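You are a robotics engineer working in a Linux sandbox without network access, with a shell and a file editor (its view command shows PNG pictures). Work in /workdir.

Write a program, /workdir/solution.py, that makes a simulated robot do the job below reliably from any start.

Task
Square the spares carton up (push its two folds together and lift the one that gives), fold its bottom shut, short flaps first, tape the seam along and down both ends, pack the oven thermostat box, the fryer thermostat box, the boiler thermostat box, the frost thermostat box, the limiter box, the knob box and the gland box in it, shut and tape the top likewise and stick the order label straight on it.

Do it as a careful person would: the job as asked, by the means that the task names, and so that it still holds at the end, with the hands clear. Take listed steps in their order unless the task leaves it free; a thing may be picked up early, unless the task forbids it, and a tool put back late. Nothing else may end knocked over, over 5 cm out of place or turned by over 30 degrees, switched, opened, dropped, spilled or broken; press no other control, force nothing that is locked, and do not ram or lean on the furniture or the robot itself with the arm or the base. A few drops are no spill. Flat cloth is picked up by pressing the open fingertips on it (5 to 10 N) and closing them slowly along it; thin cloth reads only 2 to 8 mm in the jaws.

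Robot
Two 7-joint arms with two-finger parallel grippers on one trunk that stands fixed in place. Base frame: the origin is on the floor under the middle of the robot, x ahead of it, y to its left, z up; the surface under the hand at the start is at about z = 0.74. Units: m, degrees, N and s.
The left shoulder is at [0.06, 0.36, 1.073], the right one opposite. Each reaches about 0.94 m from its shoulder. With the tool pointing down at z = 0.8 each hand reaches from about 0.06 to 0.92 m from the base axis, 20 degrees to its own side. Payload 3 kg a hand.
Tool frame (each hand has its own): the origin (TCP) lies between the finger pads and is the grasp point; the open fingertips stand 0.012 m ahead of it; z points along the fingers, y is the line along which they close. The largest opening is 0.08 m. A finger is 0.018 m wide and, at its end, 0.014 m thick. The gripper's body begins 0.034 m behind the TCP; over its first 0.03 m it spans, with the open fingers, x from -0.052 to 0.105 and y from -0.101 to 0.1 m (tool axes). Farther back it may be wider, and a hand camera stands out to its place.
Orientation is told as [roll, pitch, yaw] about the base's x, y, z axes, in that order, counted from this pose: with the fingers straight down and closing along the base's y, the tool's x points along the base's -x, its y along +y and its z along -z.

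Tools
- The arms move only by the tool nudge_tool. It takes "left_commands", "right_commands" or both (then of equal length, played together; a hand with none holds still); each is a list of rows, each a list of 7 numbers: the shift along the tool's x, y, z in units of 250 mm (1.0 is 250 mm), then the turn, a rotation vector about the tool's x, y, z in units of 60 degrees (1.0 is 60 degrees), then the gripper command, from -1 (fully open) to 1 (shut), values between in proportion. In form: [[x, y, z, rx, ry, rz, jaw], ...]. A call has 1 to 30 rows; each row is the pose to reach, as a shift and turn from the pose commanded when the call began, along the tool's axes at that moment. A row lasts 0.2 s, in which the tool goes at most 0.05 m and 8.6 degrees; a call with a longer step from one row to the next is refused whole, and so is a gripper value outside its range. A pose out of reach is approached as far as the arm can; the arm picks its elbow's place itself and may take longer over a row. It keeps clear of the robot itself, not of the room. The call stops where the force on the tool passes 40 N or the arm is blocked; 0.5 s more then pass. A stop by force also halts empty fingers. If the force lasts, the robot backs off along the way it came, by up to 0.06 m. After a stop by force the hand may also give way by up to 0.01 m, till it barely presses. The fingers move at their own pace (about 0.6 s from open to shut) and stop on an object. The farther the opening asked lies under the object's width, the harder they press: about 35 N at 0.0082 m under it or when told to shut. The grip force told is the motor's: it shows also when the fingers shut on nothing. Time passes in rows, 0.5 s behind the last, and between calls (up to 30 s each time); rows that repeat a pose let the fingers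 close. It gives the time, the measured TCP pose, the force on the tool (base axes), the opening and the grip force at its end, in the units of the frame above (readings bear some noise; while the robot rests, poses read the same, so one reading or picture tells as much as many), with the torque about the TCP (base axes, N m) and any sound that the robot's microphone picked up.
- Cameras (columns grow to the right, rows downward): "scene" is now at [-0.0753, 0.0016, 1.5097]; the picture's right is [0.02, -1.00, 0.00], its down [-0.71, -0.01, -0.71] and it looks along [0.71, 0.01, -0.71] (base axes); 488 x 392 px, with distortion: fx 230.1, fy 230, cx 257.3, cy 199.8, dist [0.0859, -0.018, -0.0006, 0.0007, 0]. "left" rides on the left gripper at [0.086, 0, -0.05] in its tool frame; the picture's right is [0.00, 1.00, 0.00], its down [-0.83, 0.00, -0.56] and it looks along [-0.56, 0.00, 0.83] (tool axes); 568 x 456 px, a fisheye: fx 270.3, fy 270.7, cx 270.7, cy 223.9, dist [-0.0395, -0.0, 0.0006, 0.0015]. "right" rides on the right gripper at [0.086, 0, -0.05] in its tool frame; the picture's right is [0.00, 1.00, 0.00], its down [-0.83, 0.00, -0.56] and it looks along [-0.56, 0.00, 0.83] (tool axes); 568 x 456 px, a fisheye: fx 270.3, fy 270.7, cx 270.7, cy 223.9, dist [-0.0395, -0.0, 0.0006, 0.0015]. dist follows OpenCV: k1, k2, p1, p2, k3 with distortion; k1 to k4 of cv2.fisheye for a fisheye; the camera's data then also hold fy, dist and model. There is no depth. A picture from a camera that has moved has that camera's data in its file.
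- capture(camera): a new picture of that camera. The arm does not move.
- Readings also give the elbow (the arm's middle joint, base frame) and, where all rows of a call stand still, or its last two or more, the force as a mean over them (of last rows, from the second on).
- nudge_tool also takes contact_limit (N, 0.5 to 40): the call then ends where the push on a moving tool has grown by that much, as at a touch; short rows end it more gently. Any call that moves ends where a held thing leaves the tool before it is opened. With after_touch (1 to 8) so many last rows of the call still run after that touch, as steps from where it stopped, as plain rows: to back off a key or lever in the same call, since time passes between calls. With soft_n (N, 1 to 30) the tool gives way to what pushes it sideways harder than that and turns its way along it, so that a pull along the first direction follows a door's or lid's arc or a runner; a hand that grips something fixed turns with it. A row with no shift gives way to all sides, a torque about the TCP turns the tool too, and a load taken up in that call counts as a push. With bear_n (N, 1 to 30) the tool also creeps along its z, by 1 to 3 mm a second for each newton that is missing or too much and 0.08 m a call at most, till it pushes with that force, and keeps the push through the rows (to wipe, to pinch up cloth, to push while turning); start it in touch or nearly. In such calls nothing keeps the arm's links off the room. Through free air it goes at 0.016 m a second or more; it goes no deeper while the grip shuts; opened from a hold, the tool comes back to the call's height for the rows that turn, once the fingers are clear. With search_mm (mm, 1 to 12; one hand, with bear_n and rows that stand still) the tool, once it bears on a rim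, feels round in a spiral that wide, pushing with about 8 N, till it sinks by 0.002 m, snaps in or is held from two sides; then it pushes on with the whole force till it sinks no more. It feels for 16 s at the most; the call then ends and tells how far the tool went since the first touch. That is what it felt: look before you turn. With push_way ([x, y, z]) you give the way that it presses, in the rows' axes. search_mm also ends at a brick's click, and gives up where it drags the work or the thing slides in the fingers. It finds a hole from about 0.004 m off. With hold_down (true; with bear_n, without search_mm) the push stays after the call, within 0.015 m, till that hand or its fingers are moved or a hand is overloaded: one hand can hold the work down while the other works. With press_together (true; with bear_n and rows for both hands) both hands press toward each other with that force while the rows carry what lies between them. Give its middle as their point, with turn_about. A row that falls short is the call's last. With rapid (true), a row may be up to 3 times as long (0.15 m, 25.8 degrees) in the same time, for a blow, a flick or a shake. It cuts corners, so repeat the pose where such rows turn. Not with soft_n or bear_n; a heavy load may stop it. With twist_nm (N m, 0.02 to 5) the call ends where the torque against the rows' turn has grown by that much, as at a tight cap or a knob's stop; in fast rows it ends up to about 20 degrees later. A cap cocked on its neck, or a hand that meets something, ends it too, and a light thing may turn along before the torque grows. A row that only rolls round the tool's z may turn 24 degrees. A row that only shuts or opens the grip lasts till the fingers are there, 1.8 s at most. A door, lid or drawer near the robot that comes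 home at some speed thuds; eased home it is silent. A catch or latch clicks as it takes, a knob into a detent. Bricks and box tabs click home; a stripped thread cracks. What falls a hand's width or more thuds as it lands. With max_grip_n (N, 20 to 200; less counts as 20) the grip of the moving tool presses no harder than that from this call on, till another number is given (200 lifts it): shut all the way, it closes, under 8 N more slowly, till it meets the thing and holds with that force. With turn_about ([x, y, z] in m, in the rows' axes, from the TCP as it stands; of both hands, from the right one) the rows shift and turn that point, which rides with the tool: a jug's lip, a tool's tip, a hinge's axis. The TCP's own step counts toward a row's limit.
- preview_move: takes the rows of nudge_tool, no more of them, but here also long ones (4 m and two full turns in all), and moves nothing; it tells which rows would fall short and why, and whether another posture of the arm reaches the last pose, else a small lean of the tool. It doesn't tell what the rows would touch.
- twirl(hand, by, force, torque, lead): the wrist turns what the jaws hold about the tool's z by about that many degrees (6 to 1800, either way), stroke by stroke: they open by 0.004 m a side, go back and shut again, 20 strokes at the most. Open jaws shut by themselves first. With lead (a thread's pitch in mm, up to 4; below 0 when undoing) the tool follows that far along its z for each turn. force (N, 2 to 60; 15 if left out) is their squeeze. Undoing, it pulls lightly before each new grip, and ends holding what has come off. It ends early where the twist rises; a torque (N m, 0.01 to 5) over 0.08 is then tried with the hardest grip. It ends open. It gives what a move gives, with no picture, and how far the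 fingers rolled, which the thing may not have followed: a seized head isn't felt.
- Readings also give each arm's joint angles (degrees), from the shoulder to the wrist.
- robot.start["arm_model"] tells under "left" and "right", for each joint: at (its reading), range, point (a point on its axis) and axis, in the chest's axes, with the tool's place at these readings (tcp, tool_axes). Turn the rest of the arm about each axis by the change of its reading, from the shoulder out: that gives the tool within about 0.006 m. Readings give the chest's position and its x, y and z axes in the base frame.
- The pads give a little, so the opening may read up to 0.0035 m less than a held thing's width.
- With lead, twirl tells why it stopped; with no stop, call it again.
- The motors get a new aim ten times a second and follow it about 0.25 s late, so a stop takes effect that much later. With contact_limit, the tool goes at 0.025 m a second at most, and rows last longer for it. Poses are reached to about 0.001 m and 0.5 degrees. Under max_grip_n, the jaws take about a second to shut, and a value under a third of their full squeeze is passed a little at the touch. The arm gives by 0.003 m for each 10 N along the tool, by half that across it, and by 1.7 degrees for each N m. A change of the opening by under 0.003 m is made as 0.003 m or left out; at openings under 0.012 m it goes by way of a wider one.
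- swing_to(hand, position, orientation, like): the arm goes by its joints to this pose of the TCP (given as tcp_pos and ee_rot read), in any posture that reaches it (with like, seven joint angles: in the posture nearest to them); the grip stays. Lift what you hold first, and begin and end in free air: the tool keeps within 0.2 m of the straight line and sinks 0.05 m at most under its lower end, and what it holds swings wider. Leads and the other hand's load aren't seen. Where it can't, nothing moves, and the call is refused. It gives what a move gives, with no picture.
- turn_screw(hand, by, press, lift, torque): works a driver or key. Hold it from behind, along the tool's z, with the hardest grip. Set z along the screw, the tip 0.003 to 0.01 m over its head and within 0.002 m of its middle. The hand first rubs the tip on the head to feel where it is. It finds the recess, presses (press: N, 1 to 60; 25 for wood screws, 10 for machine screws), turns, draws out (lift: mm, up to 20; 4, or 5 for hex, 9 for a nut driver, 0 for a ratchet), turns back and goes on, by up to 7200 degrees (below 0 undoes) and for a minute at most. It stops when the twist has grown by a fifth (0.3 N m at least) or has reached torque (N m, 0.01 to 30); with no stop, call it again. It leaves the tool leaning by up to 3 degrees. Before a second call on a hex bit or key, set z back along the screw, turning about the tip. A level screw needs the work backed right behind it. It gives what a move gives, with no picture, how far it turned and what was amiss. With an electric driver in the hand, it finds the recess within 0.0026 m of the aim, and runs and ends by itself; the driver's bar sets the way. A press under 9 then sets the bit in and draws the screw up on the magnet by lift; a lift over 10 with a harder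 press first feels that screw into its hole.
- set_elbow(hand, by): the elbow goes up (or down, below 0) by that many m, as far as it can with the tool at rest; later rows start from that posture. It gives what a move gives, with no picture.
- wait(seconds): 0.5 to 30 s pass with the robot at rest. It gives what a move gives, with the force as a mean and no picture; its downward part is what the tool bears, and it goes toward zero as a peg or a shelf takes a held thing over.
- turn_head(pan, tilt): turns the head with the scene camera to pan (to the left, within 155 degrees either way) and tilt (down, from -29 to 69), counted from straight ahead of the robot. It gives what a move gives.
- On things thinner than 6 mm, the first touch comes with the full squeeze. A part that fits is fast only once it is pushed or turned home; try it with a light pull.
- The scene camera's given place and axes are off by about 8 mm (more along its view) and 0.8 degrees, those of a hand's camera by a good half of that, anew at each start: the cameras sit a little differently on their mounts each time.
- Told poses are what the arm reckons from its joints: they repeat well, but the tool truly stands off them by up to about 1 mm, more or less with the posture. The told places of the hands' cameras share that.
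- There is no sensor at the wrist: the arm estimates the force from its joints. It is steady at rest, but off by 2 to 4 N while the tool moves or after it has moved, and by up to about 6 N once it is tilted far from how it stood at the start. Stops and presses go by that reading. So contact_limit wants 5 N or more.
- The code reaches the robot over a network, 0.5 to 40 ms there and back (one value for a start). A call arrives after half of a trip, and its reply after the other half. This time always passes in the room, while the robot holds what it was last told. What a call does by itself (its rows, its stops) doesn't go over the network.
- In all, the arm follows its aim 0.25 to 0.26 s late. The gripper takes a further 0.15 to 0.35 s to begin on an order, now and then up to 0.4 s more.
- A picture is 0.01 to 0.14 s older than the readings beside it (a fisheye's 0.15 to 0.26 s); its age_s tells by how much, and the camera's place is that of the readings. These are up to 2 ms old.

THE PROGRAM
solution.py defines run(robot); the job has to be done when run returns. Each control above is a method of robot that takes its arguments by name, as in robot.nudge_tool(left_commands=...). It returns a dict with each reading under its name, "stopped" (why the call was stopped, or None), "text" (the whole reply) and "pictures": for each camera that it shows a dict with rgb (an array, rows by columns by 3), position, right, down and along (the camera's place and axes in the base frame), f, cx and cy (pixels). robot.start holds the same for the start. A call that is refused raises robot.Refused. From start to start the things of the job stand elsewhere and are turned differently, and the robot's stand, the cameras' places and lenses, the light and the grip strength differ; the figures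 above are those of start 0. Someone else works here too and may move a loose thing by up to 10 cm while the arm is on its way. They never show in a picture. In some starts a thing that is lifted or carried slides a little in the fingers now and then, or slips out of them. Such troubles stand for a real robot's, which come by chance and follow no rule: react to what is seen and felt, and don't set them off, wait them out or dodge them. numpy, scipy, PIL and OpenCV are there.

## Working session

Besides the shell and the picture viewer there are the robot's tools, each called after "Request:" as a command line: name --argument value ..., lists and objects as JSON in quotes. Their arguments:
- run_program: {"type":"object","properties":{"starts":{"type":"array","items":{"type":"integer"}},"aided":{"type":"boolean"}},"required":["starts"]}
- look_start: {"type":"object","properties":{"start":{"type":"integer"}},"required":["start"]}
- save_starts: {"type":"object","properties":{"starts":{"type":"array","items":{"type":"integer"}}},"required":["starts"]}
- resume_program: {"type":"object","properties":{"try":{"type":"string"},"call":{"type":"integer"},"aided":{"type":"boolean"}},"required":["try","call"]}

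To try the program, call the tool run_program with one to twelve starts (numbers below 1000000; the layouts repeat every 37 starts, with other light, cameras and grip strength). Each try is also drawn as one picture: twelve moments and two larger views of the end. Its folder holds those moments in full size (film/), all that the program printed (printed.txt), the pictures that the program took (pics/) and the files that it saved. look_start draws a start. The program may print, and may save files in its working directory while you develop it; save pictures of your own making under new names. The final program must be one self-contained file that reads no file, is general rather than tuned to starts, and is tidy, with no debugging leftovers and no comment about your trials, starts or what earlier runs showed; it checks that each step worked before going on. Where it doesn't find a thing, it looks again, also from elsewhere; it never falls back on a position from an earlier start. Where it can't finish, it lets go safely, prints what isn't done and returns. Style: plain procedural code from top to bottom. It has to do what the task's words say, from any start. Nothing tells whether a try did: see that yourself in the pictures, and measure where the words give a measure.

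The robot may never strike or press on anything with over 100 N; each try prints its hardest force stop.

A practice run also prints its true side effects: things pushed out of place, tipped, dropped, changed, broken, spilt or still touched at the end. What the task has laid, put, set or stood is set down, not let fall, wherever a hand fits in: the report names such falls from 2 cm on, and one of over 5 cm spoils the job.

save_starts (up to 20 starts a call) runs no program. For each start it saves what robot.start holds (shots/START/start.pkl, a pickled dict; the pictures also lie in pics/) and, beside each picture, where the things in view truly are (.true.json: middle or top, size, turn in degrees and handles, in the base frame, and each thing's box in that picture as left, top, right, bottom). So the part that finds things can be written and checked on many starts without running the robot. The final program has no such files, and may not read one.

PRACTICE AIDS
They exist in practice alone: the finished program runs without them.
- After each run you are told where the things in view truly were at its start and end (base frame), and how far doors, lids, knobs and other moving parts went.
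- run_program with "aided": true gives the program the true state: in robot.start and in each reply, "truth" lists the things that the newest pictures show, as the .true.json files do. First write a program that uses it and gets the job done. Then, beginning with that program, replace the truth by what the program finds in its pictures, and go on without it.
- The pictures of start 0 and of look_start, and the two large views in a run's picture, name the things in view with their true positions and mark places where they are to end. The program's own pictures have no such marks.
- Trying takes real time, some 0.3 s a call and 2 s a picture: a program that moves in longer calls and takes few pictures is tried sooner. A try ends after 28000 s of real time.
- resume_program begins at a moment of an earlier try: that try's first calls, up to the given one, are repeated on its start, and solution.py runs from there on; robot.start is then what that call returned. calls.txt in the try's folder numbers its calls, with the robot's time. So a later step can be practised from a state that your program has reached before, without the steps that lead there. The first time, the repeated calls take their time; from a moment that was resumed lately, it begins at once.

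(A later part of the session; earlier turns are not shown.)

View /workdir/view/a.png

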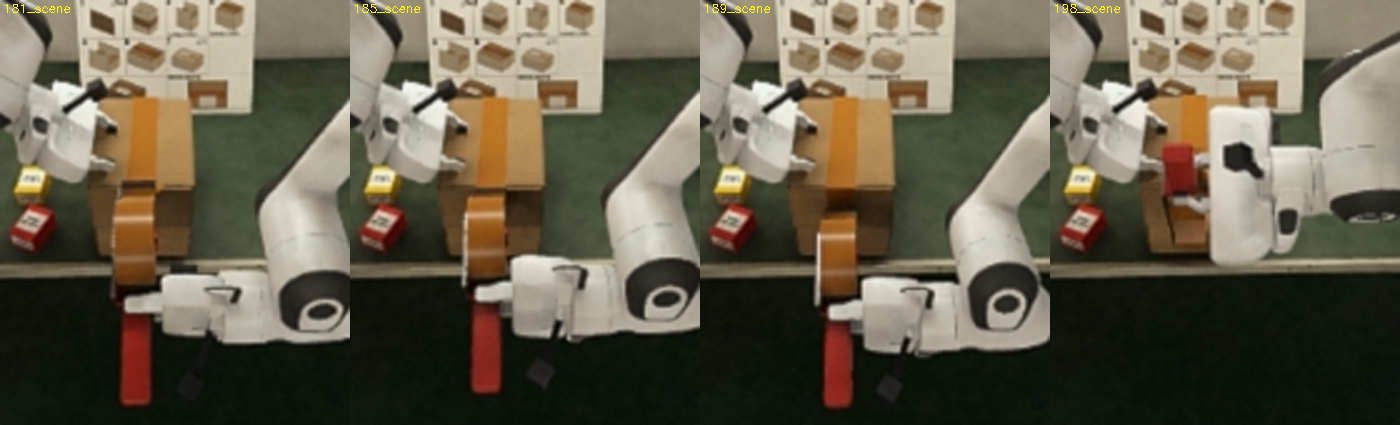

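```bash
cd /workdir; ls; ls dev; cat dev/base.py
```

```text
dev
pics
runs
shots
solution.py
start0
view
base.py
cam.py
e1.py
e2.py
e3.py
e4.py
e5.py
e6.py
e7.py
e8.py
e9.py
g1.py
g2.py
g3.py
g4.py
gunlib.py
k1.py
k2.py
kin.py
lp.py
mk.sh
mont.py
off.py
pr.sh
s1.py
s2.py
s3.py
s4.py
s5.py
sq.py
t1.py
t2.py
t3.py
import numpy as np, cv2, time, pickle, os
from scipy.spatial.transform import Rotation as Rot

R0 = np.diag([-1.0, 1.0, -1.0])
class G: pass
S = G()
def A(*v): return np.array(v, float)
def unit(v):
    v = np.asarray(v, float); return v / np.linalg.norm(v)
def rpy(r, p, y): return Rot.from_euler('xyz', [r, p, y], degrees=True).as_matrix() @ R0
def to_rpy(R): return Rot.from_matrix(R @ R0.T).as_euler('xyz', degrees=True)
def rot(axis, deg): return Rot.from_rotvec(unit(axis) * np.radians(deg)).as_matrix()
def frame(z, y):
    z = unit(z); y = np.asarray(y, float); y = unit(y - z * (y @ z)); return np.column_stack([np.cross(y, z), y, z])
def look(pos_cam, target, right):
    al = unit(np.asarray(target) - pos_cam); r = np.asarray(right, float); r = unit(r - al * (r @ al)); d = np.cross(al, r)
    C = np.column_stack([r, d, al]); Ct = np.array([[0, 1, 0], [-0.827, 0, -0.562], [-0.562, 0, 0.827]]).T
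    R = Rot.from_matrix(C @ Ct.T).as_matrix()
    return np.asarray(pos_cam) - R @ A(0.086, 0, -0.05), R
def init(robot):
    S.robot = robot; S.r = robot.start; S.cmd = {}; S.jaw = {}; S.n = 0
    for h in ('left', 'right'):
        S.cmd[h] = pose(h)
        o = S.r[h + '_opening']
        S.jaw[h] = 1.0 if S.r[h + '_finger_force'] > 8 else jawv(o)
def jawv(o): return float(np.clip(1 - o / 0.04, -1, 1))
def pose(h): return np.array(S.r[h + '_tcp_pos'], float), rpy(*S.r[h + '_ee_rot'])
def force(h): return np.array(S.r[h + '_ft_force'], float)
def show(tag=''):
    r = S.r
    print(f"[{tag}] t={r['clock']} stop={r['stopped']}")
    for h in ('left', 'right'):
        print('   ', h, r[h + '_tcp_pos'], r[h + '_ee_rot'], 'F', r[h + '_ft_force'], 'T', r[h + '_ft_torque'], 'o', r[h + '_opening'], r[h + '_finger_force'], 'q', r[h + '_joint angles'])
    extra = [l for l in r['text'].split('\n') if not l.startswith(('left_', 'right_', 'clock', 'chest', 'head', 'pictures'))]
    if extra: print('    >>', ' | '.join(extra))
def interp(a, b, n):
    rv = Rot.from_matrix(a[1].T @ b[1]).as_rotvec()
    return [(a[0] + (b[0] - a[0]) * k / n, a[1] @ Rot.from_rotvec(rv * k / n).as_matrix()) for k in range(1, n + 1)]
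def split(R):
    """tilt (rotation vector) and twist (degrees) of a hand orientation"""
    ax = np.cross(A(0, 0, -1), R[:, 2]); n = np.linalg.norm(ax)
    tilt = ax / n * np.arctan2(n, -R[2, 2]) if n > 1e-9 else np.zeros(3)
    M = Rot.from_rotvec(-tilt).as_matrix() @ R @ R0
    return tilt, np.degrees(np.arctan2(M[1, 0], M[0, 0]))
def join(tilt, twist): return Rot.from_rotvec(tilt).as_matrix() @ rpy(0, 0, twist)
def near(a, ref): return ref + (a - ref + 180) % 360 - 180
SIDE = {'left': 1, 'right': -1}
def between(h, a, b):
    """start, span and size of the way from pose a to pose b"""
    (t0, w0), (t1, w1) = split(a[1]), split(b[1]); w0, w1 = near(w0, -20 * SIDE[h]), near(w1, -20 * SIDE[h])
    way = lambda s: (a[0] + (b[0] - a[0]) * s, join(t0 + (t1 - t0) * s, w0 + (w1 - w0) * s))
    return way, np.linalg.norm(b[0] - a[0]), np.degrees(np.linalg.norm(t1 - t0)) + abs(w1 - w0)
def play(paths, jaws=None, **kw):
    """paths: {hand: [(p,R),...]} equal lengths."""
    jaws = jaws or {}
    n = len(next(iter(paths.values())))
    size = 20 if any(np.linalg.norm(Rot.from_matrix(S.cmd[h][1].T @ R).as_rotvec()) > 2.6 for h in paths for p, R in paths[h]) else 30
    for i in range(0, n, size):
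        args = {}
        for h, path in paths.items():
            p0, Rc = S.cmd[h]; rows = []
            for k, (p, R) in enumerate(path[i:i + size]):
                j = jaws.get(h, S.jaw[h]); j = j[i + k] if isinstance(j, list) else j
                rows.append([*map(float, Rc.T @ (p - p0) / 0.25), *map(float, np.degrees(Rot.from_matrix(Rc.T @ R).as_rotvec()) / 60), float(j)])
            args[h + '_commands'] = rows; S.jaw[h] = rows[-1][6]
        S.r = S.robot.nudge_tool(**args, **kw); lost = False
        for l in S.r['text'].split('\n'):
            if 'out of reach' in l or 'short by' in l: print('!!', l[:200]); lost = True
        for h, path in paths.items():
            end = path[i:i + size][-1]
            S.cmd[h] = pose(h) if (S.r['stopped'] or (lost and h + ' hand out' in S.r['text']) or 'bear_n' in kw or 'soft_n' in kw) else end
        if S.r['stopped']: print('!! STOP', S.r['stopped'][:90])
        if S.r['stopped'] or lost: return False
    return True
def go(step=0.04, turn=8, jaws=None, hold=0, kw=None, **targets):
    """targets: hand=(p,R) or list of them"""
    T = {h: (t if isinstance(t, list) else [t]) for h, t in targets.items()}
    cur = {h: S.cmd[h] for h in T}; paths = {h: [] for h in T}
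    for k in range(len(next(iter(T.values())))):
        nxt = {h: (np.asarray(T[h][k][0], float), cur[h][1] if T[h][k][1] is None else T[h][k][1]) for h in T}
        ways = {h: between(h, cur[h], nxt[h]) for h in T}
        n = max(int(np.ceil(max(d / step, a / turn, 1) - 1e-6)) for w, d, a in ways.values())
        for h in T: paths[h] += [ways[h][0](i / n) for i in range(1, n + 1)]
        cur = nxt
    for h in T: paths[h] += [cur[h]] * hold
    return play(paths, jaws, **(kw or {}))
travel = go
def rel(h, d, **kw): return go(**{h: (S.cmd[h][0] + np.asarray(d, float), None)}, **kw)
def grip(h, opening, rows=2, **kw): return play({h: [S.cmd[h]] * rows}, {h: jawv(opening)}, **kw)
def swing(h, p, R, like=None):
    a = dict(hand=h, position=[float(v) for v in p], orientation=[float(v) for v in to_rpy(R)])
    if like is not None: a['like'] = [float(v) for v in like]
    S.r = S.robot.swing_to(**a); S.cmd[h] = (np.asarray(p, float), R)
    if S.r['stopped']: S.cmd[h] = pose(h)
def snap(cam, tag=None):
    r = S.robot.capture(camera=cam); S.r = {**S.r, **r, 'stopped': S.r['stopped']}
    pic = r['pictures'][cam]
    if tag:
        pickle.dump({'pic': pic, 'truth': r.get('truth'), 'r': {k: v for k, v in r.items() if k not in ('pictures',)}}, open(f'{tag}.pkl', 'wb'))
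    return pic
def truth(r=None):
    t = (r or S.r).get('truth') or []
    if isinstance(t, dict): t = t.get('things', t)
    return {x['name']: x for x in t}
def brief(tag=''):
    r = S.r; T = truth(); out = []
    short = lambda n: ''.join(w[0] for w in n[14:].split())
    for n, t in sorted(T.items()):
        if n.startswith('spares carton') and 'now' in t: out.append(f"{short(n)}={t['now']}")
        elif n in ('spares carton', 'red tape gun'): out.append(f"{n.split()[-1]}={t['centre']} y{t['yaw']} t{t['tilt']}")
        elif n == 'spares carton inside': out.append(f"in={t['top']} y{t['yaw']}")
    f = lambda v: '[' + ' '.join(f'{x:.4f}' for x in v) + ']'
    g = lambda v: '[' + ' '.join(f'{x:.1f}' for x in v) + ']'
    snd = [l for l in r['text'].split('\n') if not l.startswith(('left', 'right', 'clock', 'chest', 'head', 'pictures', 'taken'))]
    print(f"{tag} t={r['clock']} {'STOP ' + str(r['stopped']) if r['stopped'] else ''} L{f(r['left_tcp_pos'])} F{g(r['left_ft_force'])} o{r['left_opening']} R{f(r['right_tcp_pos'])} F{g(r['right_ft_force'])} o{r['right_opening']}", ' | '.join(snd))
    if out: print('      ', ' '.join(out))
def mini(tag, *names):
    T = truth(); g = lambda v: '[' + ' '.join(f'{x:.1f}' for x in v) + ']'
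    short = {''.join(w[0] for w in n[14:].split()): t['now'] for n, t in T.items() if n.startswith('spares carton') and 'now' in t}
    if 'lw' not in short and 'bw' in short: short['lw'] = round(180 - short['bw'], 1)
    if 'lw' not in short and 'rw' in short: short['lw'] = short['rw']
    c = T.get('spares carton inside', {})
    print(tag, 'STOP ' + S.r['stopped'][:70] if S.r['stopped'] else '', g(force('left')), g(force('right')), ' '.join(f'{n}={short.get(n)}' for n in names), c.get('top'), c.get('yaw'))
def home(h, p, R):
    s = SIDE[h]; az = np.degrees(np.arctan2(-s * (p[1] - s * 0.36), p[0] - 0.06)); w = near(split(R)[1], -s * 65)
    swing(h, p, R, like=[az, 10, 0, 120, 0, 50, az + s * w])
```

```bash
cd /workdir/dev; for f in sq.py gunlib.py cam.py s1.py s4.py s5.py t1.py t2.py t3.py mk.sh; do echo "#### $f"; cat $f; done
```

```text
#### sq.py

def edge_R(inward, lean):
    a = np.radians(lean); i = A(*inward); z = i * np.sin(a) + A(0, 0, -np.cos(a)); x = i * np.cos(a) + A(0, 0, np.sin(a))
    return np.column_stack([x, np.cross(z, x), z])
def edge_pose(e, inward, lean):
    R = edge_R(inward, lean); return e - R @ A(0.009, 0, 0.012), R
def qq(): return f"qL{np.round(S.r['left_joint angles']).astype(int)} qR{np.round(S.r['right_joint angles']).astype(int)}"
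def st(tag, *names):
    T = truth(); g = lambda v: '[' + ' '.join(f'{x:.1f}' for x in v) + ']'
    short = {''.join(w[0] for w in n[14:].split()): t['now'] for n, t in T.items() if n.startswith('spares carton') and 'now' in t}
    if 'lw' not in short and 'bw' in short: short['lw'] = round(180 - short['bw'], 1)
    if 'lw' not in short and 'rw' in short: short['lw'] = short['rw']
    c = T.get('spares carton', {})
    err = [round(1000 * np.linalg.norm(pose(h)[0] - S.cmd[h][0])) for h in ('left', 'right')]
    print(tag, 'STOP ' + S.r['stopped'][:70] if S.r['stopped'] else '', g(force('left')), g(force('right')), err, ' '.join(f'{n}={short.get(n)}' for n in names), c.get('centre'), c.get('yaw'), c.get('tilt'))
Z = A(0, 0, 1)
def corners(up=1):
    """inner corners P0 (front/left) P1 (front/right) P2 P3 from truth; up=1: bottom up"""
    T = truth(); c = T['spares carton']; y = np.radians(c['yaw']); u = A(np.cos(y), np.sin(y), 0); n = up * np.cross(Z, u)
    g = lambda k: T.get('spares carton ' + k, {}).get('now')
    th = g('left wall') or g('right wall') or 180 - g('back wall')
    v = np.cos(np.radians(th)) * u + np.sin(np.radians(th)) * n
    P0 = A(*c['centre']) + 0.002 * n - 0.12 * u
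    return np.array([P0, P0 + 0.24 * u, P0 + 0.24 * u + 0.17 * v, P0 + 0.17 * v]), th
def down(x):
    x = unit(x); z = -Z; return np.column_stack([x, np.cross(z, x), z])
#### gunlib.py

def gun(roller, m, beta):
    b=np.radians(beta); m=unit(m); z=A(0,0,1)
    g1=-(np.cos(b)*z+np.sin(b)*m); g2=-np.cos(b)*m+np.sin(b)*z
    Gm=np.column_stack([g1,g2,np.cross(g1,g2)])
    return np.asarray(roller)-Gm@A(0.182,-0.035,0), Gm@R0
def gb(tag):
    r=S.r; snd = [l for l in r['text'].split('\n') if not l.startswith(('left', 'right', 'clock', 'chest', 'head', 'pictures', 'taken'))]
    p,R=pose('right'); e=p+R@R0@A(0.182,-0.035,0)
    print(tag, np.round(e,4), 'F', r['right_ft_force'], 'Tz', round(float(A(*r['right_ft_torque'])@R[:,2]),2), r['right_opening'], 'FL', r['left_ft_force'], snd)
def gt(tag):
    snap('scene'); t=truth().get('red tape gun')
    if t:
        p,R=pose('right'); d=(R@R0).T@(A(*t['handles'][0])-p); print('     grip: slide', round(1000*(0.052-np.hypot(d[0],d[1])),1), 'twist', round(np.degrees(np.arctan2(d[1],-d[0])),1), 'z', round(1000*d[2],1))
def tt():
    for n,t in truth().items():
        if 'tape' in n: print('     ',{k:v for k,v in t.items() if k not in ('box',)})
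#### cam.py

def cam_axes(pic): return np.column_stack([pic['right'], pic['down'], pic['along']])
def project(pic, P):
    P = np.asarray(P, float); q = (P.reshape(-1, 3) - pic['position']) @ cam_axes(pic); k = pic['dist']
    if pic['model'] == 'fisheye':
        r = np.hypot(q[:, 0], q[:, 1]) + 1e-12; t = np.arctan2(r, q[:, 2]); t2 = t * t
        s = t * (1 + t2 * (k[0] + t2 * (k[1] + t2 * (k[2] + t2 * k[3])))) / r; x, y = q[:, 0] * s, q[:, 1] * s
    else:
        z = np.maximum(q[:, 2], 1e-3); a, b = q[:, 0] / z, q[:, 1] / z; r2 = np.minimum(a * a + b * b, 4.0)
        s = 1 + r2 * (k[0] + r2 * (k[1] + r2 * k[4]))
        x = a * s + 2 * k[2] * a * b + k[3] * (r2 + 2 * a * a); y = b * s + k[2] * (r2 + 2 * b * b) + 2 * k[3] * a * b
    return np.column_stack([pic['f'] * x + pic['cx'], pic['fy'] * y + pic['cy']]).reshape(P.shape[:-1] + (2,))
def rays(pic, uv):
    uv = np.asarray(uv, float).reshape(-1, 2); K = np.array([[pic['f'], 0, pic['cx']], [0, pic['fy'], pic['cy']], [0, 0, 1]]); k = np.asarray(pic['dist'], float)
    if pic['model'] == 'fisheye':
        x, y = (uv[:, 0] - pic['cx']) / pic['f'], (uv[:, 1] - pic['cy']) / pic['fy']; td = np.hypot(x, y) + 1e-12; t = td.copy()
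        for _ in range(8): t = td / (1 + t * t * (k[0] + t * t * (k[1] + t * t * (k[2] + t * t * k[3]))))
        d = np.column_stack([np.sin(t) * x / td, np.sin(t) * y / td, np.cos(t)])
    else:
        n = cv2.undistortPoints(uv.reshape(-1, 1, 2), K, k).reshape(-1, 2); d = np.column_stack([n, np.ones(len(n))]); d /= np.linalg.norm(d, axis=1)[:, None]
    return d @ cam_axes(pic).T
def on_plane(pic, uv, z):
    d = rays(pic, uv); return pic['position'] + d * ((z - pic['position'][2]) / d[:, 2])[:, None]
def ortho(pic, origin, ex, ey, w, h, res):
    """picture of the plane through origin; columns along ex, rows along ey"""
    i, j = np.meshgrid(np.arange(w), np.arange(h))
    P = np.asarray(origin) + res * (i[..., None] * np.asarray(ex) + j[..., None] * np.asarray(ey))
    uv = project(pic, P).astype(np.float32)
    return cv2.remap(pic['rgb'], uv[..., 0], uv[..., 1], cv2.INTER_LINEAR)
#### s1.py
def run(robot):
    init(robot); X = 0.635
    L = lambda y, z, a=11: edge_pose(A(X, y, z), (0, -1, 0), a)
    Rr = lambda y, z, a=11: edge_pose(A(X, y, z), (0, 1, 0), a)
    def state(th, phi, yc, aL, aR, push):
        c = A(yc, 0.744); l = c + 0.24 * A(np.cos(np.radians(phi)), np.sin(np.radians(phi)))
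        r = c + 0.17 * A(-np.cos(np.radians(th - phi)), np.sin(np.radians(th - phi)))
        d = unit(r - l) * push
        return L(*(l + d), aL), Rr(*(r - d), aR)
    go(left=L(0.2, 0.86), right=Rr(-0.23, 0.86), jaws={'left': jawv(0.045), 'right': jawv(0.045)})
    go(left=L(0.196, 0.744), right=Rr(-0.226, 0.75), step=0.02, hold=1)
    go(left=L(0.18, 0.744), right=Rr(-0.21, 0.75), step=0.004, hold=1); st('push')
    P = [state(*a) for a in ((8, 0, -0.05, 11, 11, .01), (20, 0, -0.05, 11, 11, .01), (30, 3, -0.05, 11, 11, .004), (40, 10, -0.05, 15, 11, .003), (50, 16, -0.06, 20, 15, .003), (60, 22, -0.06, 25, 20, .003), (75, 30, -0.06, 32, 25, .003), (90, 35, -0.06, 42, 30, .003), (110, 42, -0.06, 55, 35, .003), (120, 44, -0.06, 65, 35, .003), (135, 45, -0.06, 72, 35, .004))]
    go(left=[p[0] for p in P], right=[p[1] for p in P], step=0.008, turn=4); snap('scene'); st('135', 'lw'); print(qq())
    def held(M, roll, aL, aR, D):
        T = rot((0, 1, 0), roll); out = []
        for s, a in ((1, aL), (-1, aR)):
            R = T @ edge_R((0, -s, 0), a); e = M + T @ A(0, s * D / 2, 0); tip = A(0.009, 0, 0.012)
            if s < 0 and a > 90: e = e - T @ A(0, 0, 0.018); tip = A(-0.009, 0, 0.012)
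            out.append((e - R @ tip, R))
        return out
    for M, roll, aL, aR in ((A(0.635, 0.02, 0.93), 0, 80, 60), (A(0.60, 0, 0.98), 0, 90, 90), (A(0.57, 0, 0.98), 30, 98, 98), (A(0.57, 0, 0.98), 60, 106, 106), (A(0.60, 0, 0.93), 90, 115, 115), (A(0.62, 0, 0.89), 90, 115, 115)):
        l, r = held(M, roll, aL, aR, 0.162)
        go(left=l, right=r, step=0.01, turn=4); snap('scene'); st(f'r{roll}', 'lw'); print(qq())
        if S.r['stopped']: break
#### s4.py
ALL = ('lw', 'lbf', 'rbf', 'fbf', 'bbf')
def run(robot):
    init(robot); D = rpy(0, 0, 0); snap('scene'); st('start', *ALL)
    P, th = corners(); c = P.mean(0); H = 0.9265; c[2] = H; print(c)
    def at(a, o, roll=35, dA=0.054, r=0.032, back=0.0):
        out = {}
        for h in ('left', 'right'):
            inn = A(0, -SIDE[h], 0); s, k = np.sin(np.radians(a)), np.cos(np.radians(a))
            R = edge_R(inn, 72) @ rot(Z, -roll * SIDE[h]); e = R[:, 1] * np.sign(R[2, 1]); assert e[0] < 0
            p = c - 0.004 * Z - (0.12 + back) * inn + r * (s * inn + k * Z) + 0.004 * (-k * inn + s * Z) + A(dA - 0.085, 0, 0)
            out[h] = (p + (o / 2 + 0.014) * e + 0.009 * R[:, 0] - 0.012 * R[:, 2], R)
        return out
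    def seq(L): return {h: [x[h] for x in L] for h in ('left', 'right')}
    go(**at(40, 0.08, back=0.04), jaws={'left': -1, 'right': -1})
    go(**seq([at(a, 0.08) for a in (40, 60, 75, 94, 108)]), step=0.006, hold=1); snap('scene'); st('held', *ALL)
    def curl(o0, r0, o1, r1, n, a=108):
        k = np.arange(1, n + 1) / n; j = [jawv(o0 + (o1 - o0) * s) for s in np.minimum(k + 1 / n, 1)]
        play(seq([at(a, o0 + (o1 - o0) * s, r0 + (r1 - r0) * s) for s in k]), {'left': j, 'right': j}); snap('scene'); st(f'o{o1} r{r1}', *ALL); print(S.r['left_opening'], S.r['left_finger_force'])
    curl(0.08, 35, 0.068, 60, 6); curl(0.068, 60, 0.044, 62, 7); curl(0.044, 62, 0.016, 64, 8); print(qq())
    curl(0.016, 64, 0.08, 45, 12, 96)
    go(**at(66, 0.08, 45), step=0.01); snap('scene'); st('lift', *ALL)
    go(**at(66, 0.08, 45, back=0.06), step=0.01); snap('scene'); st('out', *ALL)
#### s5.py
ALL = ('lw', 'lbf', 'rbf', 'fbf', 'bbf')
def run(robot):
    init(robot); D = rpy(0, 0, 0); snap('scene')
    P, th = corners(); c = P.mean(0); u = unit(P[1] - P[0]); n = np.cross(Z, u)
    go(left=(S.cmd['left'][0] + A(0, 0.05, 0.12), None), right=(S.cmd['right'][0] + A(0, -0.08, 0.1), None)); print(qq(), split(S.cmd['left'][1]), split(S.cmd['right'][1]))
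    g = (P[2] + P[3]) / 2 + 0.002 * n; g[2] = 0.995; R = down(-u); print(to_rpy(R))
    go(left=(g + 0.07 * Z, R), jaws={'left': jawv(0.05)}); print(qq()); go(left=(g, R), step=0.02); grip('left', -0.01, 2, max_grip_n=20)
    T = rot(Z, 90 - np.degrees(np.arctan2(n[1], n[0]))); g2 = A(0.60, 0.02, c[2]) + T @ (g - c)
    go(left=[(g + 0.004 * Z, R), (g2 + 0.004 * Z, T @ R), (g2, T @ R)], step=0.01, turn=3)
    grip('left', 0.05, 2); rel('left', (0, 0, 0.07)); snap('scene'); st('free', *ALL); print(qq())
    P, th = corners(); c = P.mean(0); c[2] = 0.9265; print(c)
    def at(a, r=0.045, lean=72, back=0, up=0):
        out = {}
        for h in ('left', 'right'):
            inn = A(0, -SIDE[h], 0); b = a[h == 'right']; s, k = np.sin(np.radians(b)), np.cos(np.radians(b)); R = edge_R(inn, lean)
            rr = r - 0.006 * s
            e = c - (0.085 + back) * inn + rr * (s * inn + k * Z) + 0.004 * (-k * inn + s * Z) + up * Z
            out[h] = (e - R @ A(0.009 if b < 90 - lean else -0.009, 0, 0.012), R)
        return out
    def seq(L): return {h: [x[h] for x in L] for h in ('left', 'right')}
    go(left=(A(0.6, 0.2, 1.08), D)); go(**at((0, 20), back=0.04, up=0.1), jaws={'left': jawv(0.06), 'right': jawv(0.06)}); print(qq())
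    go(**at((0, 20), back=0.02)); go(**at((0, 20)), step=0.008); snap('scene'); st('touch', *ALL)
    for L in (((5, 35), (15, 50)), ((30, 62), (50, 75)), ((75, 88), (95, 95))):
        go(**seq([at(a) for a in L]), step=0.005, hold=1); snap('scene'); st(f'fold', *ALL)
    go(**seq([at((a, a)) for a in range(80, 10, -15)]), step=0.012); go(**at((20, 20), back=0.06, up=0.1)); snap('scene'); st(f'back', *ALL)
    P, th = corners(); c = P.mean(0); c[2] = 0.9305; print(c)
    travel(left=(c + A(-0.09, 0, 0.12), D), right=(A(0.612, -0.342, 0.95), D), jaws={'left': -1, 'right': jawv(0.06)}); print(qq())
    for z, op in ((0.055, 0.08), (0.035, 0.065), (0.02, 0.05), (0.006, 0.04)):
        go(left=(c + A(-0.09, 0, z), D), jaws={'left': jawv(op)}, step=0.008, hold=1); snap('scene'); st(f'z{z}', *ALL)
    go(right=(A(0.612, -0.342, 0.769), D), step=0.02, hold=1)
    grip('right', -0.01, 4, max_grip_n=200)
    go(right=(A(0.612, -0.342, 1.0), D), step=0.02); snap('scene'); st('gun', *ALL)
#### t1.py
ALL = ('lw', 'lbf', 'rbf', 'fbf', 'bbf')
def run(robot):
    init(robot); D = rpy(0, 0, 0); S.cmd['left'] = (A(0.508, -0.002, 0.9365), D); S.jaw['left'] = jawv(0.04)
    go(left=(A(0.508, 0.0, 1.03), D), step=0.015, jaws={'left': -1}); snap('scene'); st('up', *ALL)
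    P, th = corners(); c = P.mean(0); c[2] = 0.9265; print(c)
    def tent(a): return (c + A(-0.095, 0, 0.072 * np.cos(np.radians(a)) + 0.004 * np.sin(np.radians(a)) + 0.012), D), min(0.08, 2 * (0.085 - 0.072 * np.sin(np.radians(a)) + 0.004 * np.cos(np.radians(a))))
    go(left=(c + A(-0.095, 0, 0.1), D)); go(left=tent(42)[0], step=0.01, hold=1)
    for L in (range(45, 62, 3), range(63, 97, 3)):
        play({'left': [tent(a)[0] for a in L]}, {'left': [jawv(tent(min(a + 3, 90))[1]) for a in L]}); snap('scene'); st('tent', *ALL)
    P, th = corners(); c = P.mean(0); print(c); m = A(-1, 0, 0)
    p, R = gun(c * A(1, 1, 0) + A(0.15, 0, 1.0), m, -10)
    go(right=[(A(0.68, -0.3, 1.15), D), (p + A(0, -0.1, 0), R), (p, R)]); snap('scene'); snap('right'); snap('left'); gb('over'); print(qq()); tt()
#### t2.py
ALL = ('lw', 'lbf', 'rbf', 'fbf', 'bbf')
def run(robot):
    init(robot); D = rpy(0, 0, 0); S.jaw['right'] = 1; m = A(-1, 0, 0); S.cmd['left'] = (S.cmd['left'][0] - 0.006 * Z, D); S.jaw['left'] = jawv(0.026)
    X, Y, T = 0.719, 0.0258, 0.9305; r = 0.012
    def G(x, z, b): return gun(A(x, Y, z), m, b)
    go(right=[G(X + 0.03, 1.0, 3), G(X + 0.03, T - 0.055, 3)], step=0.02, hold=1); gb('down')
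    for d in (-0.003, -0.006, -0.009, -0.013, -0.02):
        go(right=G(X + r + d, T - 0.055, 3), step=0.003, hold=2); gb(f'in{d}')
    gt('')
    for z in (0.035, 0.015, 0.0, -0.007, -0.013):
        go(right=G(X + r - 0.02, T - z, 3), step=0.005, hold=2); gb(f'up{z}')
    gt('')
    for x in (0.01, 0.04, 0.07):
        go(right=G(X - x, T + 0.0095, 10), step=0.005, hold=2); gb(f'top{x}')
    gt('')
    for dz in (0.008, 0.05):
        rel('left', (0, 0, dz), step=0.005, hold=2); snap('scene'); st('up', *ALL)
    go(left=(A(0.45, 0.25, 1.05), D))
    go(left=look(A(0.68, 0.17, 1.02), A(0.70, 0.028, 0.94), A(1, 0, 0))); snap('left')
    go(left=look(A(0.8, 0.17, 0.95), A(0.72, 0.028, 0.93), A(1, -0.5, 0))); snap('left')
    go(right=G(X - 0.07, T + 0.03, 10), step=0.003, hold=2); gb(f'lift'); snap('left'); st('lift', *ALL)
#### t3.py
ALL = ('lw', 'lbf', 'rbf', 'fbf', 'bbf')
def run(robot):
    init(robot); D = rpy(0, 0, 0); S.jaw['right'] = 1; m = A(-1, 0, 0)
    X, Y, T = 0.719, 0.0258, 0.9305; r = 0.0125; N = X - 0.248
    def G(x, z, b, sag=0):
        p, R = gun(A(x, Y + 0.03 * (X - x) * 0.7, z), m, b); return p + 0.003 * (R @ R0)[:, 0] * -1, R @ rot(Z, -sag)
    def sag(): return max(0, (S.r['right_opening'] - 0.0218) / 0.0003)
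    S.cmd['right'] = gun(A(X - 0.07, Y, T + 0.0095), m, 10)
    print(to_rpy(G(N, T, 70, 10)[1]), to_rpy(G(N, T, 80, 0)[1]))
    hold = lambda z: (A(0.56, Y + 0.056, T + z) - edge_R((0, -1, 0), 58) @ A(-0.009, 0, 0.012), edge_R((0, -1, 0), 58))
    go(left=[(A(0.48, 0.2, 1.03), D), hold(0.05)], jaws={'left': -1}); go(left=hold(-0.008), step=0.008, hold=1); gb('hold')
    go(right=G(N + 0.008, T + 0.008, 10), step=0.012, hold=2); gb('top')
    go(right=[G(N - 0.005, T + 0.014, 10), G(N - 0.022, T + 0.012, 10)], step=0.012); go(right=[G(N - 0.025, T + 0.008, 50, 4), G(N - 0.025, T, 101, 9)], hold=2); gb('turned'); print(qq()); gt('')
    s = sag(); print(s)
    go(right=G(N - 0.025, T - 0.008, 101, s), step=0.004, hold=2); gb('edge')
    for d in (0.001, 0.005):
        go(right=G(N - r + d, T - 0.008, 101, s), step=0.003, hold=2); gb(f'in{d}')
    gt('')
    for z in (0.02, 0.035, 0.055):
        go(right=G(N - r + 0.005, T - z, 101, s), step=0.005, hold=2); gb(f'dn{z}')
    gt('')
    for b, s, d in ((80, 9, 0.002), (60, 7, 0.002), (50, 5, 0.001), (40, 3, 0.001), (33, 2, 0.003), (27, 2, 0.006)):
        go(right=G(N - r - d, T - 0.055, b, s), step=0.005, turn=4, hold=2); gb(f'b{b}')
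    go(right=G(N - 0.06, T - 0.055, 27), step=0.005, hold=2); gb('away'); gt(''); st('end', *ALL)
#### mk.sh
#!/bin/bash
cd /workdir/dev; cat "$@" > ../solution.py
```

```bash
cd /workdir; tail -30 runs/041_start5/calls.txt | cut -c1-150; cat runs/041_start5/printed.txt | cut -c1-200; ls runs/041_start5 runs/041_start5/film; cat dev/lp.py
```

```text
131 219.1 s nudge_tool
132 221.2 s nudge_tool
133 223.3 s nudge_tool
134 223.3 s capture
135 224.7 s nudge_tool
136 224.7 s capture
137 227.6 s nudge_tool
138 227.7 s capture
139 233.0 s nudge_tool
140 235.3 s nudge_tool
141 239.2 s nudge_tool
142 240.6 s nudge_tool
143 244.1 s nudge_tool
144 244.1 s capture
145 245.4 s nudge_tool
146 247.4 s nudge_tool
147 248.7 s nudge_tool
148 248.7 s capture
149 250.2 s nudge_tool
150 251.8 s nudge_tool
151 253.5 s nudge_tool
152 253.5 s capture
153 257.3 s nudge_tool
154 261.0 s nudge_tool
155 263.3 s nudge_tool
156 265.6 s nudge_tool
157 267.6 s nudge_tool
158 269.3 s nudge_tool
159 272.0 s nudge_tool
160 272.0 s capture
[90. 10.  0.] [90. 10.  0.]
hold [0.6475 0.0264 0.944 ] F [-4.2, 0.9, 3.6] Tz 0.07 0.0218 FL [-3.8, -2.2, 14.8] []
top [0.477  0.0307 0.9437] F [-3.8, -0.1, 1.5] Tz 0.09 0.0218 FL [-3.9, -1.6, 15.2] ['heard: rip, rip, rip']
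turned [0.4393 0.0323 0.9576] F [-5.2, 0.8, -6.9] Tz 0.2 0.0218 FL [-2.8, -1.1, 14.0] []
qL[ 23  15  -7 128  82  58  44] qR[ -14   10   56  164  131   77 -106]
     grip: slide 2.1 twist -0.9 z 0.9
0
edge [0.4411 0.032  0.9227] F [-5.1, 0.4, -6.8] Tz 0.44 0.0218 FL [-2.8, -1.4, 15.2] []
in0.001 [0.4552 0.0312 0.9221] F [-5.5, 0.6, -6.7] Tz 0.51 0.0218 FL [-2.8, -1.1, 14.4] []
in0.005 [0.457  0.0323 0.9227] F [-10.1, 0.9, -4.9] Tz 0.21 0.0218 FL [-2.5, -1.1, 14.1] ['heard: rip']
     grip: slide 2.3 twist -0.8 z 0.6
dn0.02 [0.457  0.0312 0.9108] F [-9.7, -0.6, -5.4] Tz 0.31 0.0218 FL [-2.5, -1.0, 14.0] []
dn0.035 [0.4572 0.0318 0.8956] F [-10.3, 0.6, -6.1] Tz 0.18 0.0218 FL [-3.6, -0.8, 14.2] ['heard: rip']
dn0.055 [0.4576 0.0316 0.8758] F [-7.8, 0.3, -6.7] Tz 0.45 0.0218 FL [-3.7, -0.6, 14.1] ['heard: rip']
     grip: slide 1.8 twist -0.1 z 1.3
b80 [0.4588 0.0321 0.9043] F [-7.8, -0.2, -7.4] Tz 0.54 0.0218 FL [-2.0, -0.9, 15.0] ['heard: rip']
b60 [0.4639 0.0316 0.8938] F [-7.9, 1.3, -6.3] Tz 0.74 0.0222 FL [-1.2, -1.0, 15.2] []
b50 [0.4647 0.0323 0.8891] F [-5.1, 0.3, -7.3] Tz 0.59 0.0222 FL [-0.5, 0.0, 15.6] ['heard: rip']
b40 [0.4628 0.0312 0.8838] F [-5.2, 0.5, -7.2] Tz 0.52 0.0222 FL [-0.9, 0.6, 15.3] []
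b33 [0.4577 0.0313 0.8811] F [-4.7, -0.1, -6.2] Tz 0.37 0.0222 FL [-1.0, 0.0, 15.4] []
b27 [0.4555 0.0317 0.881 ] F [-4.4, 0.4, -6.1] Tz 0.18 0.0222 FL [-0.9, 0.1, 15.4] []
away [0.4085 0.032  0.8797] F [-4.6, 0.6, -6.5] Tz 0.28 0.0222 FL [-1.1, -1.2, 15.4] []
     grip: slide 3.0 twist 1.5 z 0.5
end  [-1.1 -1.2 15.4] [-4.6 0.6 -6.5] [6, 2] lw=89.7 lbf=90.0 rbf=None fbf=90.2 bbf=90.3 [0.602, -0.059, 0.876] 0.0 90
runs/041_start5:
calls.txt
film
film.png
pics
printed.txt
solution.py

runs/041_start5/film:
00_228s.png
01_228s.png
02_228s.png
03_241s.png
04_244s.png
05_249s.png
06_249s.png
07_254s.png
08_268s.png
09_272s.png
10_272s.png
11_272s.png
import sys,glob,os,cv2,numpy as np
# lp.py scale cols sel [run] [crop=cam:x0,y0,x1,y1]: montage of last run's pictures -> view/a.png ; sel: 'all' | python slice | comma list, optional cam prefix l/r/s ; hand cams are turned 180
sc,cols,sel=float(sys.argv[1]),int(sys.argv[2]),sys.argv[3]
run=sorted(glob.glob('/workdir/runs/*/'))[-1]; crops={}; out='a'; flip=True
for a in sys.argv[4:]:
    if ':' in a: c,v=a.split(':'); crops[c]=list(map(int,v.split(',')))
    elif a=='noflip': flip=False
    elif a[0].isdigit(): run=sorted(glob.glob('/workdir/runs/'+a+'*/'))[-1]
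    else: out=a
fs=[f for f in sorted(glob.glob(run+'pics/*.png')) if not os.path.basename(f).startswith('000')]
if sel[0] in 'lrs': fs=[f for f in fs if os.path.basename(f).split('_')[1][0]==sel[0]]; sel=sel[1:] or 'all'
if sel!='all': fs=eval('fs['+sel+']') if ':' in sel else [fs[int(i)] for i in sel.split(',')]
ims=[]
for f in fs:
    im=cv2.imread(f); cam=os.path.basename(f).split('_')[1][0]
    if cam!='s' and flip: im=im[::-1,::-1].copy()
    if cam in crops: c=crops[cam]; im=im[c[1]:c[3],c[0]:c[2]]
    s=sc*(1 if not ims else ims[0].shape[0]/sc/im.shape[0])
    im=cv2.resize(im,None,fx=s,fy=s,interpolation=cv2.INTER_CUBIC if s>1 else cv2.INTER_AREA)
    cv2.putText(im,os.path.basename(f)[:-4],(3,12),0,0.4,(0,255,255),1); ims.append(im)
H=max(i.shape[0] for i in ims);W=max(i.shape[1] for i in ims)
ims=[cv2.copyMakeBorder(i,0,H-i.shape[0],0,W-i.shape[1],cv2.BORDER_CONSTANT) for i in ims]
while len(ims)%cols: ims.append(np.zeros_like(ims[0]))
im=np.vstack([np.hstack(ims[i:i+cols]) for i in range(0,len(ims),cols)]); cv2.imwrite('/workdir/view/'+out+'.png',im); print(run,len(fs),im.shape)
```

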